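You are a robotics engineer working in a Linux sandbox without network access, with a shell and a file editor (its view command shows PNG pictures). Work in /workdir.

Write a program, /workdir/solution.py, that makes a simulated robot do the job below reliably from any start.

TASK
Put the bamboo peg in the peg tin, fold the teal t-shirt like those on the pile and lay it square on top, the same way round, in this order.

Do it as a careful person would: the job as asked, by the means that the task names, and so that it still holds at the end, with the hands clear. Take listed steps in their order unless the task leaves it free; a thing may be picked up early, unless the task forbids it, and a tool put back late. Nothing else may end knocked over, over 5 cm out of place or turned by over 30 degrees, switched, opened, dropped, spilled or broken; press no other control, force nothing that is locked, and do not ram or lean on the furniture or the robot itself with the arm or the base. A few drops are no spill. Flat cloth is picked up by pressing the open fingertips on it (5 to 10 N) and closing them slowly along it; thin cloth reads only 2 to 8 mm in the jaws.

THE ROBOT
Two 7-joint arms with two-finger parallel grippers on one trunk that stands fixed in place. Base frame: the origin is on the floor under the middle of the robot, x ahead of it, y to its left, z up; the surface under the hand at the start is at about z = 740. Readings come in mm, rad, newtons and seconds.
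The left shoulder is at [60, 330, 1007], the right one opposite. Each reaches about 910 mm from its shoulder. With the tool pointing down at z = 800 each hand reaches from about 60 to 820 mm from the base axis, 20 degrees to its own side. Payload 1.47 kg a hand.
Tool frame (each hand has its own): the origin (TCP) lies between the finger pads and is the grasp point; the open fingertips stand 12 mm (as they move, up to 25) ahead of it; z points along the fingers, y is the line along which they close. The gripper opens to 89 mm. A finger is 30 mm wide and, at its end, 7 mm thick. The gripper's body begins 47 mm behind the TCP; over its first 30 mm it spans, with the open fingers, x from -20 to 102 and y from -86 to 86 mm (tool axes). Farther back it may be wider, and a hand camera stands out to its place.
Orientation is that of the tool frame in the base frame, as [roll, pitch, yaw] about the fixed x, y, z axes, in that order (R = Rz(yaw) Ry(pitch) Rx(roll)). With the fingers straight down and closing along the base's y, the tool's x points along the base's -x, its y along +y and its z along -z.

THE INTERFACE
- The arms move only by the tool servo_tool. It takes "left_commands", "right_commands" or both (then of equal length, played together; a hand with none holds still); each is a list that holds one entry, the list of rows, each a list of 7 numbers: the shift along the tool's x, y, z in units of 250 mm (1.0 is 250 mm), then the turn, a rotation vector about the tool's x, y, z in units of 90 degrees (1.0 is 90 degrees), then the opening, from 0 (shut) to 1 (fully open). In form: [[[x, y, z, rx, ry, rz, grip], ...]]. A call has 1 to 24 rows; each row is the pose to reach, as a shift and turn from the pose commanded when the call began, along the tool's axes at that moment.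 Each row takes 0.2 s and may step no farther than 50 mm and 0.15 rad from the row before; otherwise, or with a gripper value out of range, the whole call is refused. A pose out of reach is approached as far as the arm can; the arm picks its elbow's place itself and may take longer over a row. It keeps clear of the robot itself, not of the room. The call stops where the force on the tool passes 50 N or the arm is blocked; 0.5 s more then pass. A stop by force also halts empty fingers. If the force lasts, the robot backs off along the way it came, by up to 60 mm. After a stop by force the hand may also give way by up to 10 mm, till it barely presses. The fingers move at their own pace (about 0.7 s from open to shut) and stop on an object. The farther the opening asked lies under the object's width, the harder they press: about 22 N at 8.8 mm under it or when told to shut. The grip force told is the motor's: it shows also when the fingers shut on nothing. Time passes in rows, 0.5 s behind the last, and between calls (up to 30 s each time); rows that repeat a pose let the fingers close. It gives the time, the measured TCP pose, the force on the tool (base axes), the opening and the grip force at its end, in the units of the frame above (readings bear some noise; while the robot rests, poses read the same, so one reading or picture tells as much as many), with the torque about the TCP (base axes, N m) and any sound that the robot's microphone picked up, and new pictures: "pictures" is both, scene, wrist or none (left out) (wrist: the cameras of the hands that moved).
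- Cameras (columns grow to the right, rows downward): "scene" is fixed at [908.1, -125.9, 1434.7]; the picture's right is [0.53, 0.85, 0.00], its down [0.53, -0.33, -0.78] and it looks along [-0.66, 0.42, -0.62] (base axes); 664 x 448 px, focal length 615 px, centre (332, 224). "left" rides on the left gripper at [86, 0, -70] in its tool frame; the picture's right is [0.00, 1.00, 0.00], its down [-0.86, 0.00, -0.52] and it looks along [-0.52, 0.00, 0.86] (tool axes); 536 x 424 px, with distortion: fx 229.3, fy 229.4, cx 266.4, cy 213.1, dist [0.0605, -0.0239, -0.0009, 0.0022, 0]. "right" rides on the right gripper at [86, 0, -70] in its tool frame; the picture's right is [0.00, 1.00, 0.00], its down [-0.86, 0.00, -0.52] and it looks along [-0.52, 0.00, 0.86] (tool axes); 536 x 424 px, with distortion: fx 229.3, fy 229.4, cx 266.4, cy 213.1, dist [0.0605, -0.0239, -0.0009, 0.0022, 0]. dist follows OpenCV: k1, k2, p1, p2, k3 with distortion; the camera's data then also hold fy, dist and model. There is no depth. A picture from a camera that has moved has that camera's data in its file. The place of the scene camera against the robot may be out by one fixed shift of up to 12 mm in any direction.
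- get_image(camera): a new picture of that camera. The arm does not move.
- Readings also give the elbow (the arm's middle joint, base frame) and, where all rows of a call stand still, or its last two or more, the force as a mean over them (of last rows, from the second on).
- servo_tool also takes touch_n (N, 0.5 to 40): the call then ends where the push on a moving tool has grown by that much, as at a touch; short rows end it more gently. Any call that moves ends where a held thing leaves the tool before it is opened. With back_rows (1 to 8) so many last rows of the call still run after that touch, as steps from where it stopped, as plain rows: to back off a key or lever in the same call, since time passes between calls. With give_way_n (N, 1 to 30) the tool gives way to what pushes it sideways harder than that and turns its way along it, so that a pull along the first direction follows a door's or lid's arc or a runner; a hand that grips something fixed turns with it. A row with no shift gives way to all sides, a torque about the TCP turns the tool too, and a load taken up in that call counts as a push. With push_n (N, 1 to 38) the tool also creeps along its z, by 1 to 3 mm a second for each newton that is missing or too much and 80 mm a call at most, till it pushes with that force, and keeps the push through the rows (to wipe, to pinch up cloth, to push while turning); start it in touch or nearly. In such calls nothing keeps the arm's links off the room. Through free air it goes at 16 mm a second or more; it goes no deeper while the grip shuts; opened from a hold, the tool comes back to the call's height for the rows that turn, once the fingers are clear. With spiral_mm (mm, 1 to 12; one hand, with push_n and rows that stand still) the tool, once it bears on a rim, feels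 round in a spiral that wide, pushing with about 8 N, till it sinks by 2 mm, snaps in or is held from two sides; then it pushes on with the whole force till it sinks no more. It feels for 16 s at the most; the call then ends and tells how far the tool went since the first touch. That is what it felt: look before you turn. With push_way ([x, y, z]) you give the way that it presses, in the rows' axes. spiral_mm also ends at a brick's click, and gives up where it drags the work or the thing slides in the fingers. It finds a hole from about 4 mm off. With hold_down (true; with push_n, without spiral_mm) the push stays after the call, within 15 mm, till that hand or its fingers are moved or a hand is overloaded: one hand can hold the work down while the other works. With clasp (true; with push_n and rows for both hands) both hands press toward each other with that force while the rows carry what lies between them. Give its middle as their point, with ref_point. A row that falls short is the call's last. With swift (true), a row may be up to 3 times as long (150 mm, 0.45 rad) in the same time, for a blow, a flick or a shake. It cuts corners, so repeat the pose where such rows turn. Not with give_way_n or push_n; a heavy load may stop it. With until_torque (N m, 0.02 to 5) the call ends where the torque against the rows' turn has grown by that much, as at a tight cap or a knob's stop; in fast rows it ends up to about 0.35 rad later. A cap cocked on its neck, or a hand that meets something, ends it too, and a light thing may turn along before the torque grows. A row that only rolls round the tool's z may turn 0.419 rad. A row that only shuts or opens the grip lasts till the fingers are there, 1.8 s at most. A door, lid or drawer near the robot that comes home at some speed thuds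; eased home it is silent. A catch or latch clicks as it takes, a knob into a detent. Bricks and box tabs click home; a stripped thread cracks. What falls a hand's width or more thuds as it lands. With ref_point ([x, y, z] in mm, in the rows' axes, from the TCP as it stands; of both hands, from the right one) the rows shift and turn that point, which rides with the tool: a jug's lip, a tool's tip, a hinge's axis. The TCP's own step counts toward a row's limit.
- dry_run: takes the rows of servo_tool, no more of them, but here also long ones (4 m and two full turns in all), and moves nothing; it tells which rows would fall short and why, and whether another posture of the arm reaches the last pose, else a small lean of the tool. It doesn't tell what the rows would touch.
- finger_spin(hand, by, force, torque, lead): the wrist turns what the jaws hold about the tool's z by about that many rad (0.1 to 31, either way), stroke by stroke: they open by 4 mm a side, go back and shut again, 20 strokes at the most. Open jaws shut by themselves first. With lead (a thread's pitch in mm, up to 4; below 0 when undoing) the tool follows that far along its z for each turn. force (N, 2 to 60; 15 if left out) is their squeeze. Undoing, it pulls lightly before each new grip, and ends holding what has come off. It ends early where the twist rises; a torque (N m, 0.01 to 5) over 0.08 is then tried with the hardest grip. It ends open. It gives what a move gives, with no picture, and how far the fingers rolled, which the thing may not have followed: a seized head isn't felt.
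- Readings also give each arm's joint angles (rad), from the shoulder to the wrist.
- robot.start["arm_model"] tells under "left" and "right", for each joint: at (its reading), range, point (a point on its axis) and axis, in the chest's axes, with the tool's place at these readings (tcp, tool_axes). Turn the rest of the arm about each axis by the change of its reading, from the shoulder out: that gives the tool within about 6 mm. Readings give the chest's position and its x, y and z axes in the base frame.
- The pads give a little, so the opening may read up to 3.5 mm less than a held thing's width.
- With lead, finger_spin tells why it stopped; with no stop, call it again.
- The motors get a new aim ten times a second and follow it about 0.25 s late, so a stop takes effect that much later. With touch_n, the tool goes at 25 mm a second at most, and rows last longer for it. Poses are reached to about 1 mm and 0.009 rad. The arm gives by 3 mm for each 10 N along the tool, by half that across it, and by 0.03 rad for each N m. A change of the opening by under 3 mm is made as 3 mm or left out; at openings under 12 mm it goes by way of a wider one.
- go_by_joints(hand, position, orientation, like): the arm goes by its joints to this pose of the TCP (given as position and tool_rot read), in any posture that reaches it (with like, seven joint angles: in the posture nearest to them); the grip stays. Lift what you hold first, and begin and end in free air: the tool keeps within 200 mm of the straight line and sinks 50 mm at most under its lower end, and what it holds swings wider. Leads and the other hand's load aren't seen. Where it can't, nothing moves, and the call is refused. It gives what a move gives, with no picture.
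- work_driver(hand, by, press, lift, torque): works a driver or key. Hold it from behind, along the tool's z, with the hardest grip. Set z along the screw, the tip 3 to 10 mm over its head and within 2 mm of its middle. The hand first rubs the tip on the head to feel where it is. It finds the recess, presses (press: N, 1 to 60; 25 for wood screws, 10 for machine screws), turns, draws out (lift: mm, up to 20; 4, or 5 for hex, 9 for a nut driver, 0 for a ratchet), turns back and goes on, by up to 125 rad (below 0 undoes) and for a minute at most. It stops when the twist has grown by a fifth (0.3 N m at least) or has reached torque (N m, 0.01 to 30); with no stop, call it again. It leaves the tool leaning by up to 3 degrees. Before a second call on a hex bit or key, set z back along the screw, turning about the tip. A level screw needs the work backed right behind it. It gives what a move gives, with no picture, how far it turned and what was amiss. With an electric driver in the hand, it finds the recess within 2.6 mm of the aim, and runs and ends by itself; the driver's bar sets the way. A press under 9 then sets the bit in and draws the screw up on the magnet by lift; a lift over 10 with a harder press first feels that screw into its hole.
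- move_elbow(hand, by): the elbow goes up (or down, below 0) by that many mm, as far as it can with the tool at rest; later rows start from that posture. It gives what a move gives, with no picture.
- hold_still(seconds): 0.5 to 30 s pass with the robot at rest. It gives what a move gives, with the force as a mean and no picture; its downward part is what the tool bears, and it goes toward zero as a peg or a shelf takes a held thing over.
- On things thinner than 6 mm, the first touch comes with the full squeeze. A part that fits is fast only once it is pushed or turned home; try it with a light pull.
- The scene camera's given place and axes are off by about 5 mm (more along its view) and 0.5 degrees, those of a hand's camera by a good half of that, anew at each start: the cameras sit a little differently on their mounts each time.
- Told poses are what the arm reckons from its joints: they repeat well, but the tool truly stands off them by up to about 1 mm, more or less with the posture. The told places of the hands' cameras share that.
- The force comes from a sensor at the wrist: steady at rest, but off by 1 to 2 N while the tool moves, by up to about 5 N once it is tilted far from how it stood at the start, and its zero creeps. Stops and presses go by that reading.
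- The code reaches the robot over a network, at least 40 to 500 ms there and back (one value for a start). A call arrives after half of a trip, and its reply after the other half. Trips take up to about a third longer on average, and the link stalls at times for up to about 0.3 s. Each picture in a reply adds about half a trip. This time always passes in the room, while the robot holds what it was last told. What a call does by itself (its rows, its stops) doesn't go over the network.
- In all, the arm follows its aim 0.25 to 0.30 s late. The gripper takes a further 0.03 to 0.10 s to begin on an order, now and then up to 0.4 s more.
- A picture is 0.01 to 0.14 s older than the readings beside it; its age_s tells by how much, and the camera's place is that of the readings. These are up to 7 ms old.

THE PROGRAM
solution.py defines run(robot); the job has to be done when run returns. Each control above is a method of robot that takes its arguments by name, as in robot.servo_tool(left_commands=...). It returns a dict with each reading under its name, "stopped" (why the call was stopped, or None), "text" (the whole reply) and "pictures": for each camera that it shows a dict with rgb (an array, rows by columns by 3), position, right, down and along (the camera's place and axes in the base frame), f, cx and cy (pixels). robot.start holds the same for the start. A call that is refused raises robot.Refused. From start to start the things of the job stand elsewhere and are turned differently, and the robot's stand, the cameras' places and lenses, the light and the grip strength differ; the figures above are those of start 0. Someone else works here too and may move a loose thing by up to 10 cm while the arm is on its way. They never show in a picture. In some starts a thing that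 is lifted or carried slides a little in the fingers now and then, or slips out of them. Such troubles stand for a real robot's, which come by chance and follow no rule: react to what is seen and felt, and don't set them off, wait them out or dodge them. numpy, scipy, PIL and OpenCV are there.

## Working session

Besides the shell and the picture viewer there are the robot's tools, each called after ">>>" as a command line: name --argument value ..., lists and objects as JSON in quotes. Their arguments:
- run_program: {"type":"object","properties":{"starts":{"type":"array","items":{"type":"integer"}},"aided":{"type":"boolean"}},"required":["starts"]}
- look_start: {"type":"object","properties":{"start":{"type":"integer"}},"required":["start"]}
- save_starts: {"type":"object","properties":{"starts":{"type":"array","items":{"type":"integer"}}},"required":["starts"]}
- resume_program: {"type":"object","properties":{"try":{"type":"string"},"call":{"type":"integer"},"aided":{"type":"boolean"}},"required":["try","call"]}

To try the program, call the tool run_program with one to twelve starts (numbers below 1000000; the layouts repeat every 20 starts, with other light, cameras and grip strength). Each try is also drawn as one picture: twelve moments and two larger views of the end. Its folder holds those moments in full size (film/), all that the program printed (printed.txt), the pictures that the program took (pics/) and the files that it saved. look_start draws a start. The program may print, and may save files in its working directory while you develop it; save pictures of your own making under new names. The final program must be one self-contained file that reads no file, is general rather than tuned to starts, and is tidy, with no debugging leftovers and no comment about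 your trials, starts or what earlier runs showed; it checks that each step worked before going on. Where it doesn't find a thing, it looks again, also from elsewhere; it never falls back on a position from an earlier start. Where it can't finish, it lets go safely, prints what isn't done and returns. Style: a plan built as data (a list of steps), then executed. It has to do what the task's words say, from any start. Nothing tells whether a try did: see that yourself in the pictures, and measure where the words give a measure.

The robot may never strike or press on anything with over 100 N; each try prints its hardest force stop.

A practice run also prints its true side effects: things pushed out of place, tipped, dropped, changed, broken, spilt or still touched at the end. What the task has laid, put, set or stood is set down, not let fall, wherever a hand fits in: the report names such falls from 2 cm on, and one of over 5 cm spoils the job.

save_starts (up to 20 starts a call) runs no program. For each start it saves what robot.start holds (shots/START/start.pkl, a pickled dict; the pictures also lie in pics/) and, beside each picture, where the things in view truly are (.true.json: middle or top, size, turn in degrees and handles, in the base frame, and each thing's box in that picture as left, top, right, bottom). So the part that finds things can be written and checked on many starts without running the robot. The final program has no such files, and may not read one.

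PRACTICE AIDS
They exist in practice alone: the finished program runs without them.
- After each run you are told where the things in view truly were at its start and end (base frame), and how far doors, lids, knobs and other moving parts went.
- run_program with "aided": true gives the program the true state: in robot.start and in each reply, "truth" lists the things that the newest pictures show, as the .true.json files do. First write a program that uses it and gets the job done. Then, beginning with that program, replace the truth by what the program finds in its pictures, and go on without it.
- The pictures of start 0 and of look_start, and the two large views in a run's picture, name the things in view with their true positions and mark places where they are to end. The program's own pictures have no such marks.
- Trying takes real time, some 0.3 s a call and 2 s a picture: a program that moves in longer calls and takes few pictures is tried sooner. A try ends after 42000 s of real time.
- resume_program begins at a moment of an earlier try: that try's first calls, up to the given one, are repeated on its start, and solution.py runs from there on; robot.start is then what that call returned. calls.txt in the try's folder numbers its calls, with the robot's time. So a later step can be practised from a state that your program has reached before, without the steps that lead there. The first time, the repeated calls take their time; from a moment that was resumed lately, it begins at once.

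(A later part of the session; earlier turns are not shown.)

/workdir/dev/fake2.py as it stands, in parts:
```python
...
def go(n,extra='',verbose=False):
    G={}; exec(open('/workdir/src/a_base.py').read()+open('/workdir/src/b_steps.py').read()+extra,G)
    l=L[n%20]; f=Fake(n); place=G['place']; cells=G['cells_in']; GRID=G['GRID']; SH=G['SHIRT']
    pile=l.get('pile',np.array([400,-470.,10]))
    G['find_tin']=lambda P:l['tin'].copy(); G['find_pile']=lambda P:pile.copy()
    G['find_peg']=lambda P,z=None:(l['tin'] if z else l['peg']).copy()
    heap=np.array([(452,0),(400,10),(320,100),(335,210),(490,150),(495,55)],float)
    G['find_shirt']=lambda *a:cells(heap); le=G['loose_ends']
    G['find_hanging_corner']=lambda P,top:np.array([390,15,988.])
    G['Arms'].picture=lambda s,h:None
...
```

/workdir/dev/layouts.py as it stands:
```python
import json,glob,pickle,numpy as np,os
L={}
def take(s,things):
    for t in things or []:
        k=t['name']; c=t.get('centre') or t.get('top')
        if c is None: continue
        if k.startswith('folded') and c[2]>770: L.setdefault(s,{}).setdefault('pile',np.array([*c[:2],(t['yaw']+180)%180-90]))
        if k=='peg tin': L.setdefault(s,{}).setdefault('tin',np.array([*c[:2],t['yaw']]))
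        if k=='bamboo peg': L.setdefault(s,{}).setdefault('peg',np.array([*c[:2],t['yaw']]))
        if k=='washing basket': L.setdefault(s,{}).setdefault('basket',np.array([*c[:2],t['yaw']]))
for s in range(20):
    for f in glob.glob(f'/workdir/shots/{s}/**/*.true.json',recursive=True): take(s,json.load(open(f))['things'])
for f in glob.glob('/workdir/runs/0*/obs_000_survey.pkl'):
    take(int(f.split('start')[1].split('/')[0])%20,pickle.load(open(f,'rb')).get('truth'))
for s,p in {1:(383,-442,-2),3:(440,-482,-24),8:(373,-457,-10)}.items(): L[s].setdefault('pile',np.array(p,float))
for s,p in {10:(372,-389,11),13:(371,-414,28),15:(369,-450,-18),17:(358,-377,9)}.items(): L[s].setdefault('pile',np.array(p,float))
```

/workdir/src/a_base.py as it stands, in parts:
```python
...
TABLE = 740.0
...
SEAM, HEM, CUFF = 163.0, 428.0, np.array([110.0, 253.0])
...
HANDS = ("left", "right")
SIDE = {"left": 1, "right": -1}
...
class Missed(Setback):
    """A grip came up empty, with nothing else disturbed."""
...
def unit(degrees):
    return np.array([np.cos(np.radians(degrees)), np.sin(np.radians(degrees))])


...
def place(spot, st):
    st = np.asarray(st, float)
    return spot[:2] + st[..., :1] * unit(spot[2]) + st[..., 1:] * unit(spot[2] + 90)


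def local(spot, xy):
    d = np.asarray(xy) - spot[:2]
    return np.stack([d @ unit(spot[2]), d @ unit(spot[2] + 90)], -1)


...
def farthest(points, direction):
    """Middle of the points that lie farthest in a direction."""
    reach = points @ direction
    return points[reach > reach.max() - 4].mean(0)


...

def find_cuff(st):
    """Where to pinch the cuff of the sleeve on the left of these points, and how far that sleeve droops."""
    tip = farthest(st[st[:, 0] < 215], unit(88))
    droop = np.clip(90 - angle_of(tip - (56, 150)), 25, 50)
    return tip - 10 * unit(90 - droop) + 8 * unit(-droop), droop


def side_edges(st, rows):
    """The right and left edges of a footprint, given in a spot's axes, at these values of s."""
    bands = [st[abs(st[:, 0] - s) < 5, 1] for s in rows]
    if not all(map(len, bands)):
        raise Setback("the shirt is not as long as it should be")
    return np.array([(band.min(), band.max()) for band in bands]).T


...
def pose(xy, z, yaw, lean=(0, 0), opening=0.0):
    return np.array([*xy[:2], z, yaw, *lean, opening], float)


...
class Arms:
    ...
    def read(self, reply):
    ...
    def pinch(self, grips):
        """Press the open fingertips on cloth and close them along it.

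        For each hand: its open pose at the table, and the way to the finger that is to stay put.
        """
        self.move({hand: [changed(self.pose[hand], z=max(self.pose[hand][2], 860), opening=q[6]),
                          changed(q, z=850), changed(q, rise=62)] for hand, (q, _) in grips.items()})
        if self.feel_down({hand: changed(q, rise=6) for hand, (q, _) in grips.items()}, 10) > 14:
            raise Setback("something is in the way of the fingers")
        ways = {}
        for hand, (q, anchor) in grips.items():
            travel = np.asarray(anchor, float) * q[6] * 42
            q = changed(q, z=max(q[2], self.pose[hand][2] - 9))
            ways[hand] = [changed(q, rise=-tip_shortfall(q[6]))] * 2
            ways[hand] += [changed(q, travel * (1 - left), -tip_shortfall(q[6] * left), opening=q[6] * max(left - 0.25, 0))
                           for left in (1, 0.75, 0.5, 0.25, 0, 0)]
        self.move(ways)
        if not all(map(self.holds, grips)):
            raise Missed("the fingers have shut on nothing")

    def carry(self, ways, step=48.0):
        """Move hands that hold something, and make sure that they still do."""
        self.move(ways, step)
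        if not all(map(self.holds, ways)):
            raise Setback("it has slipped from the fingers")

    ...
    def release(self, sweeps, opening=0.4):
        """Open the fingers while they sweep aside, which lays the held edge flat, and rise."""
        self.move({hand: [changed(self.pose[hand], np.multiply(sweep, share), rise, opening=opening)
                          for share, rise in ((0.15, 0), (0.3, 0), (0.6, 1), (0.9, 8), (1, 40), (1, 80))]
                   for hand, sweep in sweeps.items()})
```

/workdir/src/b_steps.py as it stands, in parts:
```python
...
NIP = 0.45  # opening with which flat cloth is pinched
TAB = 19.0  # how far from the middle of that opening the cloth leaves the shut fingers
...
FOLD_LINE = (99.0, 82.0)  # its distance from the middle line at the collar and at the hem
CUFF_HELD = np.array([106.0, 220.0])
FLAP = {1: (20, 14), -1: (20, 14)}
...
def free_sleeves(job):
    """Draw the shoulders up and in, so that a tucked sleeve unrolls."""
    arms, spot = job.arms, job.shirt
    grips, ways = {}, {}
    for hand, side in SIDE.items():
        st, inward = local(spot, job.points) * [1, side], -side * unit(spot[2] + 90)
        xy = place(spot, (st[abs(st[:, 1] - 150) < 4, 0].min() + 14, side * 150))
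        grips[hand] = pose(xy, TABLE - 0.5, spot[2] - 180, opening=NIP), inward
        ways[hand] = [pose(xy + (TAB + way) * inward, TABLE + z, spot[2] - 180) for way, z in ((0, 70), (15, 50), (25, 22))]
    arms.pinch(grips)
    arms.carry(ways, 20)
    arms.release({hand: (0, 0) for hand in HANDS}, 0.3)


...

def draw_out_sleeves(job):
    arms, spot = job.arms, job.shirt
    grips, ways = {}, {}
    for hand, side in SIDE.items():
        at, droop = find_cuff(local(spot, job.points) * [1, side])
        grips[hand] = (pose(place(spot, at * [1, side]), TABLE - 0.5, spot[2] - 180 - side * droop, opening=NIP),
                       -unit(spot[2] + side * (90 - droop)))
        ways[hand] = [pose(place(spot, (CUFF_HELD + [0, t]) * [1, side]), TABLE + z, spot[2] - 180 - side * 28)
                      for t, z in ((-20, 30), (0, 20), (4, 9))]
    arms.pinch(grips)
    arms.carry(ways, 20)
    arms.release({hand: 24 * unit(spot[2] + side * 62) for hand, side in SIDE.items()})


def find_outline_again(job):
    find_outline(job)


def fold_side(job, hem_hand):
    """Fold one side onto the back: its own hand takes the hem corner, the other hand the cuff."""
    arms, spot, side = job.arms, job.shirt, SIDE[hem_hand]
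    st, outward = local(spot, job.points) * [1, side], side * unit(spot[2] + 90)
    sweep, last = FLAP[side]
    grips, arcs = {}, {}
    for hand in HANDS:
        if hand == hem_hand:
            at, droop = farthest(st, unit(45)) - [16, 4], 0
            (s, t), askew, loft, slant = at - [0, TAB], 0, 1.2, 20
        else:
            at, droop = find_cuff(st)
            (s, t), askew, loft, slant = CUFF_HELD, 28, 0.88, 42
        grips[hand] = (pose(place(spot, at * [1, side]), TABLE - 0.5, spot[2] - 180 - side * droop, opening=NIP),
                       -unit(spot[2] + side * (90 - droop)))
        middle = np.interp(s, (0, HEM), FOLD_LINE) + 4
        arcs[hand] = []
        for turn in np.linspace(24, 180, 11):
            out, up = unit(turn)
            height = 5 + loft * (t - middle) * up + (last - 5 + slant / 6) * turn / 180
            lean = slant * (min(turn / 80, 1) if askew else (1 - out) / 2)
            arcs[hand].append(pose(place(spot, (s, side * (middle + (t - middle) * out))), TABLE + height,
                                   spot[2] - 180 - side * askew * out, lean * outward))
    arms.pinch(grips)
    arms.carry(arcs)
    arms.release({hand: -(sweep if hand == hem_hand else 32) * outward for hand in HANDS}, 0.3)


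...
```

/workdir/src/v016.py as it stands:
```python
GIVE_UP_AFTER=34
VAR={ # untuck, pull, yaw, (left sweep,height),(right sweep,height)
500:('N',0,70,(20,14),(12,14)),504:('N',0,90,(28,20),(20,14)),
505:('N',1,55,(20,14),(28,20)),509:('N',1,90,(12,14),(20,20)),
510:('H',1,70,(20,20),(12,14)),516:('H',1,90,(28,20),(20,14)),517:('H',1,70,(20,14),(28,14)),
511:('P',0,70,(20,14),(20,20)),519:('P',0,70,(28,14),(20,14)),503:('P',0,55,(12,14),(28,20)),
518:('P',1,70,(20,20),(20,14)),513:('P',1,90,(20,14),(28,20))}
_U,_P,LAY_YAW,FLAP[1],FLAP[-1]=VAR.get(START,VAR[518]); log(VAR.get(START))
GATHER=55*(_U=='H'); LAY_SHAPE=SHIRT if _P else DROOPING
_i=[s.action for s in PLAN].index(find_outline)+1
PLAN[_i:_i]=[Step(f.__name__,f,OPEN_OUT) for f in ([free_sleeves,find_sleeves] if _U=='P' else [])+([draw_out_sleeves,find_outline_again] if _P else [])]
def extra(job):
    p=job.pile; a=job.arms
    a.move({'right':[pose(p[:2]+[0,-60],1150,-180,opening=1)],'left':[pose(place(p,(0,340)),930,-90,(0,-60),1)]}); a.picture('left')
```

```bash
cd /workdir; python3 - <<'EOF'
a=open('src/a_base.py').read()
i=a.index('def find_cuff'); j=a.index('def side_edges')
a=a[:i]+'''def find_cuff(st):
    """The tip of the sleeve on the left of a footprint that is given in the shirt's axes."""
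    return farthest(st[st[:, 0] < 215], unit(90))


'''+a[j:]
open('src/a_base.py','w').write(a)
b=open('src/b_steps.py').read()
b=b.replace("CUFF_HELD = np.array([106.0, 220.0])","CUFF_HELD = np.array([112.0, 222.0])\nCUFF_SLANT, HEM_SLANT = 22, 0")
i=b.index('def draw_out_sleeves'); j=b.index('def find_outline_again')
b=b[:i]+'''def draw_out_sleeves(job):
    arms, spot = job.arms, job.shirt
    grips, ways = {}, {}
    for hand, side in SIDE.items():
        at = find_cuff(local(spot, job.points) * [1, side]) - [0, 8]
        grips[hand] = pose(place(spot, at * [1, side]), TABLE - 0.5, spot[2] - 180, opening=NIP), -side * unit(spot[2] + 90)
        ways[hand] = [pose(place(spot, (CUFF_HELD + [0, t]) * [1, side]), TABLE + z, spot[2] - 180 + 10 * side)
                      for t, z in ((-20, 30), (0, 20), (4, 9))]
    arms.pinch(grips)
    arms.carry(ways, 20)
    arms.release({hand: 24 * side * unit(spot[2] + 90) for hand, side in SIDE.items()})


'''+b[j:]
i=b.index('    for hand in HANDS:\n        if hand == hem_hand:'); j=b.index('    arms.pinch(grips)\n    arms.carry(arcs)')
b=b[:i]+'''    for hand in HANDS:
        if hand == hem_hand:
            at = farthest(st, unit(45)) - [16, 4]
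            (s, t), loft, ahead, aside = at - [0, TAB], 1.2, HEM_SLANT, 20
        else:
            at = find_cuff(st) + [4, -8]
            (s, t), loft, ahead, aside = CUFF_HELD, 0.88, CUFF_SLANT, 38
        grips[hand] = (pose(place(spot, at * [1, side]), TABLE - 0.5 + ahead / 4.5, spot[2] - 180, ahead * unit(spot[2]), NIP),
                       -outward)
        middle = np.interp(s, (0, HEM), FOLD_LINE) + 4
        arcs[hand] = []
        for turn in np.linspace(24, 180, 11):
            out, up = unit(turn)
            height = 5 + ahead / 4.5 + loft * (t - middle) * up + (last - 2) * turn / 180
            share = (1 - out) / 2 if hand == hem_hand else min(turn / 70, 1)
            arcs[hand].append(pose(place(spot, (s, side * (middle + (t - middle) * out))), TABLE + height, spot[2] - 180,
                                   ahead * (1 - share / 2) * unit(spot[2]) + aside * share * outward))
'''+b[j:]
open('src/b_steps.py','w').write(b)
EOF
for v in "22,0" "22,14" "28,0"; do cp src/v016.py /tmp/vv.py; echo "CUFF_SLANT,HEM_SLANT=$v" >> /tmp/vv.py; echo == $v; python3 dev/fake2.py /tmp/vv.py 500 504 511 519 518 513 2>&1 | grep -v "spot\|, 1[57], 1[57]\]\|23, 23\|lay_face\|time" | cut -c1-200; done
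```

```text
== 22,0
start 500
   close call 38 [122, 9, 11, 15] [647. 171. 826.] [383. 209. 829.]
   close call 45 [131, 9, 15, 11] [ 387. -183.  829.] [ 649. -145.  826.]
start 504
   close call 38 [135, 10, 11, 15] [599. 299. 826.] [334. 298. 829.]
   close call 45 [123, 11, 15, 10] [391. -88. 829.] [644. -14. 826.]
!! call 50 row 8 left unreachable [ 451.  243. 1141.] [-0.45  0.36  0.93  1.23  2.93 -1.62 -2.69]
start 511
   close call 47 [135, 1, 3, 14] [627. 200. 780.] [325. 133. 781.]
start 519
   close call 51 [97, 11, 15, 10] [ 438. -102.  829.] [686. -10. 826.]
   close call 52 [117, 0, 15, 10] [ 438. -102.  773.] [686. -10. 770.]
   close call 53 [135, 0, 14, 10] [434. -83. 767.] [682.   9. 764.]
   close call 54 [125, 1, 15, 10] [356. 120. 783.] [653. 112. 779.]
start 518
   close call 49 [114, 10, 10, 15] [647. 171. 826.] [341. 256. 829.]
   close call 56 [130, 9, 15, 11] [ 389. -183.  829.] [ 649. -145.  826.]
start 513
   close call 49 [136, 12, 4, 15] [627. 115. 826.] [321. 200. 829.]
   close call 56 [126, 10, 15, 11] [ 369. -239.  829.] [ 629. -201.  826.]
!! call 61 row 8 left unreachable [ 455.  123. 1141.] [-1.94 -0.59  1.69  1.28 -2.36 -1.66  3.03]
     61 find_hem left [ 493.  150. 1214.] j7 2.14 3.05 j4 2.65 j6 -1.66 -0.56
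== 22,14
start 500
   close call 38 [117, 9, 12, 15] [641. 171. 828.] [383. 209. 829.]
   close call 45 [123, 9, 15, 12] [ 387. -183.  829.] [ 643. -145.  828.]
start 504
   close call 38 [127, 10, 12, 15] [593. 298. 828.] [334. 298. 829.]
   close call 45 [125, 10, 15, 11] [391. -88. 829.] [639. -15. 828.]
!! call 50 row 8 left unreachable [ 451.  243. 1141.] [-0.45  0.36  0.93  1.23  2.93 -1.62 -2.69]
start 511
   close call 44 [138, 11, 11, 15] [621. 331. 828.] [361. 363. 827.]
start 519
   close call 44 [133, 11, 11, 15] [620. 298. 828.] [361. 283. 829.]
   close call 51 [95, 10, 15, 11] [ 438. -102.  829.] [684.  -9. 828.]
   close call 52 [118, 0, 15, 11] [ 438. -102.  773.] [684.  -9. 772.]
   close call 53 [134, 4, 15, 11] [434. -83. 767.] [680.   9. 766.]
   close call 54 [125, 1, 15, 10] [356. 120. 783.] [653. 112. 781.]
start 518
   close call 49 [110, 10, 11, 15] [641. 171. 828.] [341. 256. 829.]
   close call 56 [122, 9, 15, 12] [ 389. -183.  829.] [ 643. -145.  828.]
start 513
   close call 49 [129, 10, 11, 15] [621. 115. 828.] [321. 200. 829.]
   close call 56 [119, 10, 15, 12] [ 369. -239.  829.] [ 623. -201.  828.]
!! call 61 row 7 left unreachable [ 437.  110. 1104.] [-1.72 -0.53  1.59  1.54 -2.34 -1.49  2.99]
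     61 find_hem left [ 493.  150. 1214.] j7 2.14 3.03 j4 2.65 j6 -1.53 -0.56
== 28,0
start 500
   close call 38 [135, 9, 11, 15] [647. 171. 826.] [381. 209. 829.]
!! call 43 row 7 right unreachable [ 456. -111. 1104.] [-1.82 -0.51  1.71  1.48 -2.37 -1.47  3.01]
     43 check_left_side right [ 512. -137. 1214.] j7 2.14 3.04 j4 2.63 j6 -1.51 -0.57
!! call 50 row 8 left unreachable [ 475.  145. 1141.] [-2.07 -0.57  1.8   1.22 -2.4  -1.66  3.02]
     50 find_hem left [ 512.  163. 1214.] j7 2.31 3.04 j4 2.57 j6 -1.66 -0.61
start 504
   close call 38 [134, 12, 3, 15] [599. 299. 826.] [332. 298. 829.]
!! call 43 row 7 right unreachable [ 436.  -58. 1104.] [ 1.39  0.63 -1.51  1.43 -2.23 -1.56  3.02]
     43 check_left_side right [ 489. -100. 1215.] j7 2.21 3.04 j4 2.47 j6 -1.58 -0.33
     48 fold_right_side left [323. 134. 786.] j7 1.72 2.97 j4 2.77 j6 -0.56 0.42
     49 fold_right_side left [319. 165. 866.] j7 2.5 3.03 j4 2.55 j6 -0.74 -0.53
!! call 50 row 8 left unreachable [ 451.  243. 1141.] [ 1.01  0.43 -1.31  1.34 -2.62 -1.65  2.94]
     50 find_hem left [ 489.  265. 1215.] j7 2.93 3.04 j4 2.4 j6 -1.65 -0.82
start 511
   close call 44 [129, 13, 3, 14] [627. 331. 826.] [359. 364. 828.]
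   close call 47 [124, 1, 3, 14] [627. 200. 780.] [323. 133. 782.]
!! call 49 row 6 right unreachable [ 417.  -11. 1067.] [ 1.56  0.76 -1.66  1.59 -2.04 -1.52  3.02]
     49 check_left_side right [ 492. -100. 1215.] j7 1.81 3.05 j4 2.52 j6 -1.54 -0.29
start 519
   close call 51 [111, 11, 15, 10] [ 436. -102.  829.] [686. -10. 826.]
   close call 52 [131, 0, 15, 10] [ 436. -102.  773.] [686. -10. 770.]
   close call 54 [138, 1, 15, 10] [355. 119. 785.] [653. 112. 779.]
!! call 56 row 7 left unreachable [ 467.  220. 1104.] [-2.04 -0.47  1.74  1.47 -2.5  -1.52  2.92]
     56 find_hem left [ 525.  255. 1214.] j7 2.86 2.98 j4 2.42 j6 -1.55 -0.65
start 518
   close call 49 [113, 12, 4, 15] [647. 171. 826.] [339. 256. 829.]
   close call 50 [138, 0, 3, 15] [647. 171. 770.] [339. 256. 773.]
!! call 54 row 7 right unreachable [ 457. -112. 1104.] [-1.82 -0.5   1.72  1.48 -2.38 -1.46  3.01]
     54 check_left_side right [ 513. -138. 1214.] j7 2.07 3.03 j4 2.65 j6 -1.49 -0.58
!! call 61 row 8 left unreachable [ 476.  145. 1141.] [-2.07 -0.58  1.8   1.21 -2.4  -1.66  3.02]
     61 find_hem left [ 513.  162. 1214.] j7 2.31 3.04 j4 2.57 j6 -1.66 -0.6
start 513
   close call 49 [131, 12, 4, 15] [627. 115. 826.] [319. 200. 829.]
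!! call 54 row 8 right unreachable [ 456. -176. 1141.] [-2.03 -0.51  1.77  1.3  -2.49 -1.65  2.99]
     54 check_left_side right [ 493. -194. 1214.] j7 2.67 3.05 j4 2.47 j6 -1.66 -0.68
!! call 61 row 8 left unreachable [ 455.  123. 1141.] [-1.92 -0.6   1.66  1.29 -2.35 -1.66  3.02]
     61 find_hem left [ 493.  150. 1214.] j7 2.06 3.03 j4 2.7 j6 -1.66 -0.52
```

```bash
cd /workdir; python3 - <<'EOF'
a=open('src/a_base.py').read()
a=a.replace('''        if not all(map(self.holds, grips)):
            raise Missed("the fingers have shut on nothing")''','''        if not all(map(self.holds, grips)):
            self.release({hand: (0, 0) for hand in HANDS if self.pose[hand][6] == 0})
            raise Missed("the fingers have shut on nothing")''')
open('src/a_base.py','w').write(a)
b=open('src/b_steps.py').read()
b=b.replace("CUFF_HELD, 0.88, CUFF_SLANT, 38","CUFF_HELD, 0.85, CUFF_SLANT, 25")
b=b.replace('''    arms.pinch(grips)
    arms.carry(arcs)''','''    for hand in sorted(HANDS, key=lambda hand: hand == hem_hand):
        arms.pinch({hand: grips[hand]})
    arms.carry(arcs)''')
b=b.replace("ahead * (1 - share / 2) * unit(spot[2])","ahead * (1 - 0.8 * share) * unit(spot[2])")
open('src/b_steps.py','w').write(b)
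EOF
python3 dev/fake2.py src/v016.py 500 504 511 519 518 513 503 516 2>&1 | grep -v "spot\|, 1[57], 1[57]\]\|23, 23\|lay_face" | cut -c1-200;  python3 dev/fake2.py src/v016.py 518v 2>&1 | grep "fold_left\|fold_right\|sleeves"
```

```text
start 500
   time 171 calls 70
start 504
   time 172 calls 70
start 511
   close call 50 [137, 1, 3, 14] [627. 200. 780.] [327. 137. 784.]
   time 185 calls 76
start 519
   close call 58 [138, 6, 15, 10] [434. -83. 767.] [682.   9. 764.]
   close call 59 [109, 1, 15, 10] [356. 118. 784.] [653. 112. 779.]
   time 188 calls 76
start 518
   time 200 calls 81
start 513
   time 199 calls 81
start 503
   time 187 calls 75
start 516
   time 188 calls 77
     37 free_sleeves left [296. 162. 826.] j7 0.32 0.62 j4 2.86 j6 0.65 1.86
     37 free_sleeves right [ 296. -138.  826.] j7 0.37 0.67 j4 2.81 j6 0.64 1.88
     38 free_sleeves left [296. 162. 770.] j7 0.62 0.62 j4 2.89 j6 0.39 0.6
     38 free_sleeves right [ 296. -138.  770.] j7 0.68 0.68 j4 2.84 j6 0.39 0.59
     39 free_sleeves left [296. 143. 764.] j7 0.62 0.67 j4 2.89 j6 0.36 0.37
     39 free_sleeves right [ 296. -119.  764.] j7 0.68 0.73 j4 2.84 j6 0.36 0.37
     40 free_sleeves left [296. 118. 786.] j7 0.67 0.72 j4 2.85 j6 0.44 0.67
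     40 free_sleeves right [296. -94. 786.] j7 0.72 0.78 j4 2.8 j6 0.45 0.67
     41 free_sleeves left [296. 118. 866.] j7 0.73 0.73 j4 2.79 j6 0.47 0.79
     41 free_sleeves right [296. -94. 866.] j7 0.78 0.78 j4 2.74 j6 0.47 0.78
     42 find_sleeves left [ 512.  163. 1214.] j7 0.34 0.73 j4 2.7 j6 0.86 1.87
     42 find_sleeves right [ 512. -137. 1214.] j7 0.38 0.78 j4 2.64 j6 0.85 1.88
     43 draw_out_sleeves left [388. 209. 826.] j7 0.34 0.38 j4 2.66 j6 0.63 1.87
     43 draw_out_sleeves right [ 392. -183.  826.] j7 0.38 0.43 j4 2.61 j6 0.63 1.88
     44 draw_out_sleeves left [388. 209. 770.] j7 0.35 0.36 j4 2.69 j6 0.42 0.59
     44 draw_out_sleeves right [ 392. -183.  770.] j7 0.41 0.42 j4 2.64 j6 0.43 0.59
     45 draw_out_sleeves left [388. 190. 764.] j7 0.35 0.41 j4 2.69 j6 0.4 0.4
     45 draw_out_sleeves right [ 392. -164.  764.] j7 0.41 0.46 j4 2.64 j6 0.41 0.42
     46 draw_out_sleeves left [348. 238. 774.] j7 0.46 0.56 j4 2.85 j6 0.41 0.5
     46 draw_out_sleeves right [ 349. -213.  774.] j7 0.52 0.63 j4 2.81 j6 0.41 0.5
     47 draw_out_sleeves left [348. 262. 854.] j7 0.43 0.48 j4 2.86 j6 0.41 0.76
     47 draw_out_sleeves right [ 349. -237.  854.] j7 0.5 0.55 j4 2.84 j6 0.41 0.75
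     49 fold_left_side right [341. 256. 829.] j7 0.4 1.56 j4 1.78 j6 0.85 1.88
     50 fold_left_side right [341. 256. 773.] j7 1.56 1.58 j4 1.56 j6 0.74 0.83
     51 fold_left_side right [341. 237. 767.] j7 1.57 1.58 j4 1.66 j6 0.68 0.73
     52 fold_left_side left [647. 171. 826.] j7 0.27 0.36 j4 1.61 j6 0.93 1.87
     53 fold_left_side left [647. 171. 770.] j7 0.27 0.27 j4 1.62 j6 0.81 0.9
     54 fold_left_side left [647. 152. 764.] j7 0.27 0.3 j4 1.62 j6 0.8 0.81
     55 fold_left_side left [646.  41. 786.] j7 0.31 0.67 j4 1.59 j6 0.85 1.29
     55 fold_left_side right [348. -23. 790.] j7 -0.36 1.51 j4 2.61 j6 0.22 0.6
     56 fold_left_side left [645.  22. 866.] j7 0.67 0.7 j4 1.15 j6 1.16 1.27
     56 fold_left_side right [348. -55. 870.] j7 -0.4 0.05 j4 2.7 j6 0.23 0.43
     58 fold_right_side left [ 389. -183.  829.] j7 0.35 1.51 j4 1.9 j6 0.72 1.87
     59 fold_right_side left [ 389. -183.  773.] j7 1.52 1.56 j4 1.81 j6 0.6 0.69
     60 fold_right_side left [ 389. -164.  767.] j7 1.54 1.56 j4 1.88 j6 0.54 0.59
     61 fold_right_side right [ 649. -145.  826.] j7 0.29 0.4 j4 1.55 j6 0.95 1.88
     62 fold_right_side right [ 649. -145.  770.] j7 0.29 0.29 j4 1.57 j6 0.83 0.92
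     63 fold_right_side right [ 649. -126.  764.] j7 0.29 0.33 j4 1.57 j6 0.82 0.84
     64 fold_right_side left [348.  47. 784.] j7 -0.46 1.5 j4 2.66 j6 0.23 0.52
     64 fold_right_side right [645. -14. 780.] j7 0.34 0.7 j4 1.53 j6 0.87 1.26
     65 fold_right_side left [348.  79. 864.] j7 -0.5 -0.0 j4 2.75 j6 0.24 0.44
     65 fold_right_side right [644.   6. 860.] j7 0.71 0.74 j4 1.17 j6 1.07 1.18
```

```bash
cd /workdir; sed -i 's/CUFF_HELD, 0.85, CUFF_SLANT, 25/CUFF_HELD, 0.85, CUFF_SLANT, 16/' src/b_steps.py; python3 dev/fake2.py src/v016.py 500 504 511 519 513 2>&1 | grep -v "spot\|, 1[57], 1[57]\]\|23, 23\|lay_face" | cut -c1-200; cat src/a_base.py src/b_steps.py src/z_dev.py src/v016.py > solution.py; python3 -m pyflakes solution.py 2>/dev/null | head
```

```text
start 500
   close call 44 [132, 3, 10, 15] [645.  41. 780.] [347. -19. 785.]
   close call 53 [136, 3, 15, 10] [347.  44. 785.] [646. -14. 780.]
   time 171 calls 70
start 504
   close call 53 [126, 2, 15, 10] [321. 131. 785.] [619. 110. 780.]
   time 172 calls 70
start 511
   close call 50 [119, 4, 10, 15] [627. 200. 780.] [327. 141. 785.]
   time 185 calls 76
start 519
   close call 58 [138, 6, 15, 10] [434. -83. 767.] [682.   9. 764.]
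   close call 59 [94, 2, 15, 10] [357. 114. 785.] [653. 112. 779.]
   time 188 calls 76
start 513
   close call 64 [136, 3, 15, 10] [328. -12. 791.] [628. -68. 786.]
   time 199 calls 81
```

```bash
cd /workdir; python3 - <<'EOF'
b=open('src/b_steps.py').read()
b=b.replace("(s, t), loft, ahead, aside = at - [0, TAB], 1.2, HEM_SLANT, 20","(s, t), loft, ahead = at - [0, TAB], 1.2, 0")
b=b.replace("(s, t), loft, ahead, aside = CUFF_HELD, 0.85, CUFF_SLANT, 16","(s, t), loft, ahead = CUFF_HELD, 0.8, 22")
b=b.replace("CUFF_SLANT, HEM_SLANT = 22, 0\n","")
b=b.replace('''            height = 5 + ahead / 4.5 + loft * (t - middle) * up + (last - 2) * turn / 180
            share = (1 - out) / 2 if hand == hem_hand else min(turn / 70, 1)
''','''            share = (1 - out) / 2
            height = 5 + ahead / 4.5 + loft * (t - middle) * up + (last - 5) * share
''')
b=b.replace("ahead * (1 - 0.8 * share) * unit(spot[2]) + aside * share * outward))","ahead * (1 - share ** 2) * unit(spot[2]) + (ahead * up + 16 * share) * outward))")
open('src/b_steps.py','w').write(b)
EOF
python3 dev/fake2.py src/v016.py 500 504 511 519 513 2>&1 | grep -v "spot\|, 1[57], 1[57]\]\|23, 23\|lay_face" | cut -c1-200;  python3 dev/fake2.py src/v016.py 518v 504v 511v 2>&1 | grep "fold_left_side r\|fold_right_side l" | cut -c1-120
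```

```text
start 500
   time 177 calls 72
start 504
   time 175 calls 71
start 511
   close call 50 [128, 1, 3, 14] [627. 202. 778.] [329. 141. 782.]
   time 185 calls 76
start 519
   close call 58 [138, 6, 15, 10] [434. -83. 767.] [682.   9. 764.]
   close call 59 [132, 1, 15, 10] [359. 115. 782.] [655. 111. 776.]
   time 188 calls 76
start 513
   time 199 calls 81
     49 fold_left_side right [341. 256. 829.] j7 0.4 1.56 j4 1.78 j6 0.85 1.88
     50 fold_left_side right [341. 256. 773.] j7 1.56 1.58 j4 1.56 j6 0.74 0.83
     51 fold_left_side right [341. 237. 767.] j7 1.57 1.58 j4 1.66 j6 0.68 0.73
     55 fold_left_side right [350. -20. 788.] j7 0.4 1.61 j4 2.67 j6 -0.06 0.56
     56 fold_left_side right [350. -52. 868.] j7 0.13 0.52 j4 2.62 j6 0.26 0.69
     58 fold_right_side left [ 389. -183.  829.] j7 0.35 1.51 j4 1.9 j6 0.72 1.87
     59 fold_right_side left [ 389. -183.  773.] j7 1.52 1.56 j4 1.81 j6 0.6 0.69
     60 fold_right_side left [ 389. -164.  767.] j7 1.54 1.56 j4 1.88 j6 0.54 0.59
     64 fold_right_side left [350.  44. 782.] j7 0.77 1.65 j4 2.73 j6 -0.09 0.48
     65 fold_right_side left [349.  76. 862.] j7 0.65 0.78 j4 2.69 j6 0.23 0.53
     38 fold_left_side right [334. 298. 829.] j7 0.46 1.39 j4 1.69 j6 0.85 1.87
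     39 fold_left_side right [334. 298. 773.] j7 1.39 1.42 j4 1.4 j6 0.75 0.83
     40 fold_left_side right [337. 279. 767.] j7 1.41 1.42 j4 1.51 j6 0.68 0.74
     44 fold_left_side right [331.  69. 788.] j7 0.55 1.49 j4 2.47 j6 -0.01 0.61
     45 fold_left_side right [336.  37. 868.] j7 0.43 0.69 j4 2.44 j6 0.31 0.58
     47 fold_right_side left [391. -88. 829.] j7 0.15 1.68 j4 2.18 j6 0.67 1.82
     48 fold_right_side left [391. -88. 773.] j7 1.69 1.76 j4 2.11 j6 0.54 0.64
     49 fold_right_side left [389. -69. 767.] j7 1.74 1.77 j4 2.17 j6 0.48 0.53
     53 fold_right_side left [323. 132. 782.] j7 0.97 1.99 j4 2.9 j6 -0.11 0.43
     54 fold_right_side left [318. 163. 863.] j7 0.86 0.94 j4 2.92 j6 0.21 0.67
     44 fold_left_side right [361. 363. 827.] j7 0.46 1.6 j4 1.67 j6 0.67 1.88
     45 fold_left_side right [361. 363. 771.] j7 1.61 1.66 j4 1.23 j6 0.55 0.64
     46 fold_left_side right [361. 346. 766.] j7 1.59 1.67 j4 1.24 j6 0.54 0.64
     50 fold_left_side right [329. 141. 782.] j7 0.94 1.6 j4 2.28 j6 0.04 0.64
     51 fold_left_side right [329. 109. 862.] j7 0.82 0.98 j4 2.28 j6 0.3 0.51
     53 fold_right_side left [367. -23. 829.] j7 0.02 1.59 j4 2.43 j6 0.52 1.82
     54 fold_right_side left [367. -23. 773.] j7 1.63 1.79 j4 2.39 j6 0.42 0.5
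     55 fold_right_side left [367.  -4. 767.] j7 1.78 1.81 j4 2.43 j6 0.34 0.4
     59 fold_right_side left [329. 204. 788.] j7 0.44 1.84 j4 2.92 j6 -0.03 0.58
     60 fold_right_side left [329. 236. 868.] j7 0.32 0.41 j4 2.92 j6 0.39 0.8
```

```bash
cd /workdir; cp src/b_steps.py /tmp/b_keep.py; for v in "22 0 12 2 0.8" "22 8 12 2 0.8" "26 0 12 3 0.7" "22 10 10 1 0.65" "26 6 10 2 0.65"; do set -- $v; cp /tmp/b_keep.py src/b_steps.py; sed -i "s/CUFF_HELD, 0.8, 22/CUFF_HELD, $5, $1/; s/(1 - share \*\* 2) \* unit(spot\[2\]) + (ahead \* up + 16 \* share)/(1 - share ** $4) * unit(spot[2]) + ($2 * (ahead > 0) * up + $3 * share)/" src/b_steps.py; echo "== $v"; python3 dev/fake2.py src/v016.py 518v 504v 511v 519v 2>&1 | grep "fold_left_side r\|fold_right_side l\|close call" | grep -v ", 1[57], 1[57]\]\|23, 23" | awk '/close/{printf "%s ",$4} /fold/{if(m==""||$(NF-1)<m)m=$(NF-1)} END{print "min j6",m}'; done; cp /tmp/b_keep.py src/b_steps.py
```

```text
== 22 0 12 2 0.8
[120, [137, [110, [139, [138, [103, min j6 0.27
== 22 8 12 2 0.8
[128, [116, [138, [117, min j6 0.26
== 26 0 12 3 0.7
[117, [105, [139, [125, min j6 0.26
== 22 10 10 1 0.65
[135, [127, [138, [121, min j6 0.25
== 26 6 10 2 0.65
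[123, [114, [135, min j6 0.28
```

```bash
cd /workdir; sed -i "s/CUFF_HELD, 0.8, 22/CUFF_HELD, 0.68, 22/; s/(1 - share \*\* 2) \* unit(spot\[2\]) + (ahead \* up + 16 \* share)/(1 - share) * unit(spot[2]) + (ahead * up \/ 2 + 12 * share)/" src/b_steps.py; sed -n '/^def fold_side/,/^def fold_left/p' src/b_steps.py; python3 dev/fake2.py src/v016.py 500 504 511 519 2>&1 | grep -v "spot\|, 1[57], 1[57]\]\|23, 23\|lay_face" | cut -c1-200; cat src/a_base.py src/b_steps.py src/z_dev.py src/v016.py > solution.py
```

```text
def fold_side(job, hem_hand):
    """Fold one side onto the back: its own hand takes the hem corner, the other hand the cuff."""
    arms, spot, side = job.arms, job.shirt, SIDE[hem_hand]
    st, outward = local(spot, job.points) * [1, side], side * unit(spot[2] + 90)
    sweep, last = FLAP[side]
    grips, arcs = {}, {}
    for hand in HANDS:
        if hand == hem_hand:
            at = farthest(st, unit(45)) - [16, 4]
            (s, t), loft, ahead = at - [0, TAB], 1.2, 0
        else:
            at = find_cuff(st) + [4, -8]
            (s, t), loft, ahead = CUFF_HELD, 0.68, 22
        grips[hand] = (pose(place(spot, at * [1, side]), TABLE - 0.5 + ahead / 4.5, spot[2] - 180, ahead * unit(spot[2]), NIP),
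                       -outward)
        middle = np.interp(s, (0, HEM), FOLD_LINE) + 4
        arcs[hand] = []
        for turn in np.linspace(24, 180, 11):
            out, up = unit(turn)
            share = (1 - out) / 2
            height = 5 + ahead / 4.5 + loft * (t - middle) * up + (last - 5) * share
            arcs[hand].append(pose(place(spot, (s, side * (middle + (t - middle) * out))), TABLE + height, spot[2] - 180,
                                   ahead * (1 - share) * unit(spot[2]) + (ahead * up / 2 + 12 * share) * outward))
    for hand in sorted(HANDS, key=lambda hand: hand == hem_hand):
        arms.pinch({hand: grips[hand]})
    arms.carry(arcs)
    arms.release({hand: -(sweep if hand == hem_hand else 32) * outward for hand in HANDS}, 0.3)


def fold_left_side(job):
start 500
   time 171 calls 70
start 504
   close call 44 [135, 1, 2, 15] [617. 170. 784.] [331.  71. 789.]
   time 172 calls 70
start 511
   close call 50 [126, 2, 3, 14] [627. 203. 778.] [329. 143. 783.]
   time 185 calls 76
start 519
   close call 58 [138, 6, 15, 10] [434. -83. 767.] [682.   9. 764.]
   close call 59 [121, 2, 15, 10] [359. 113. 783.] [656. 110. 777.]
   time 188 calls 76
```

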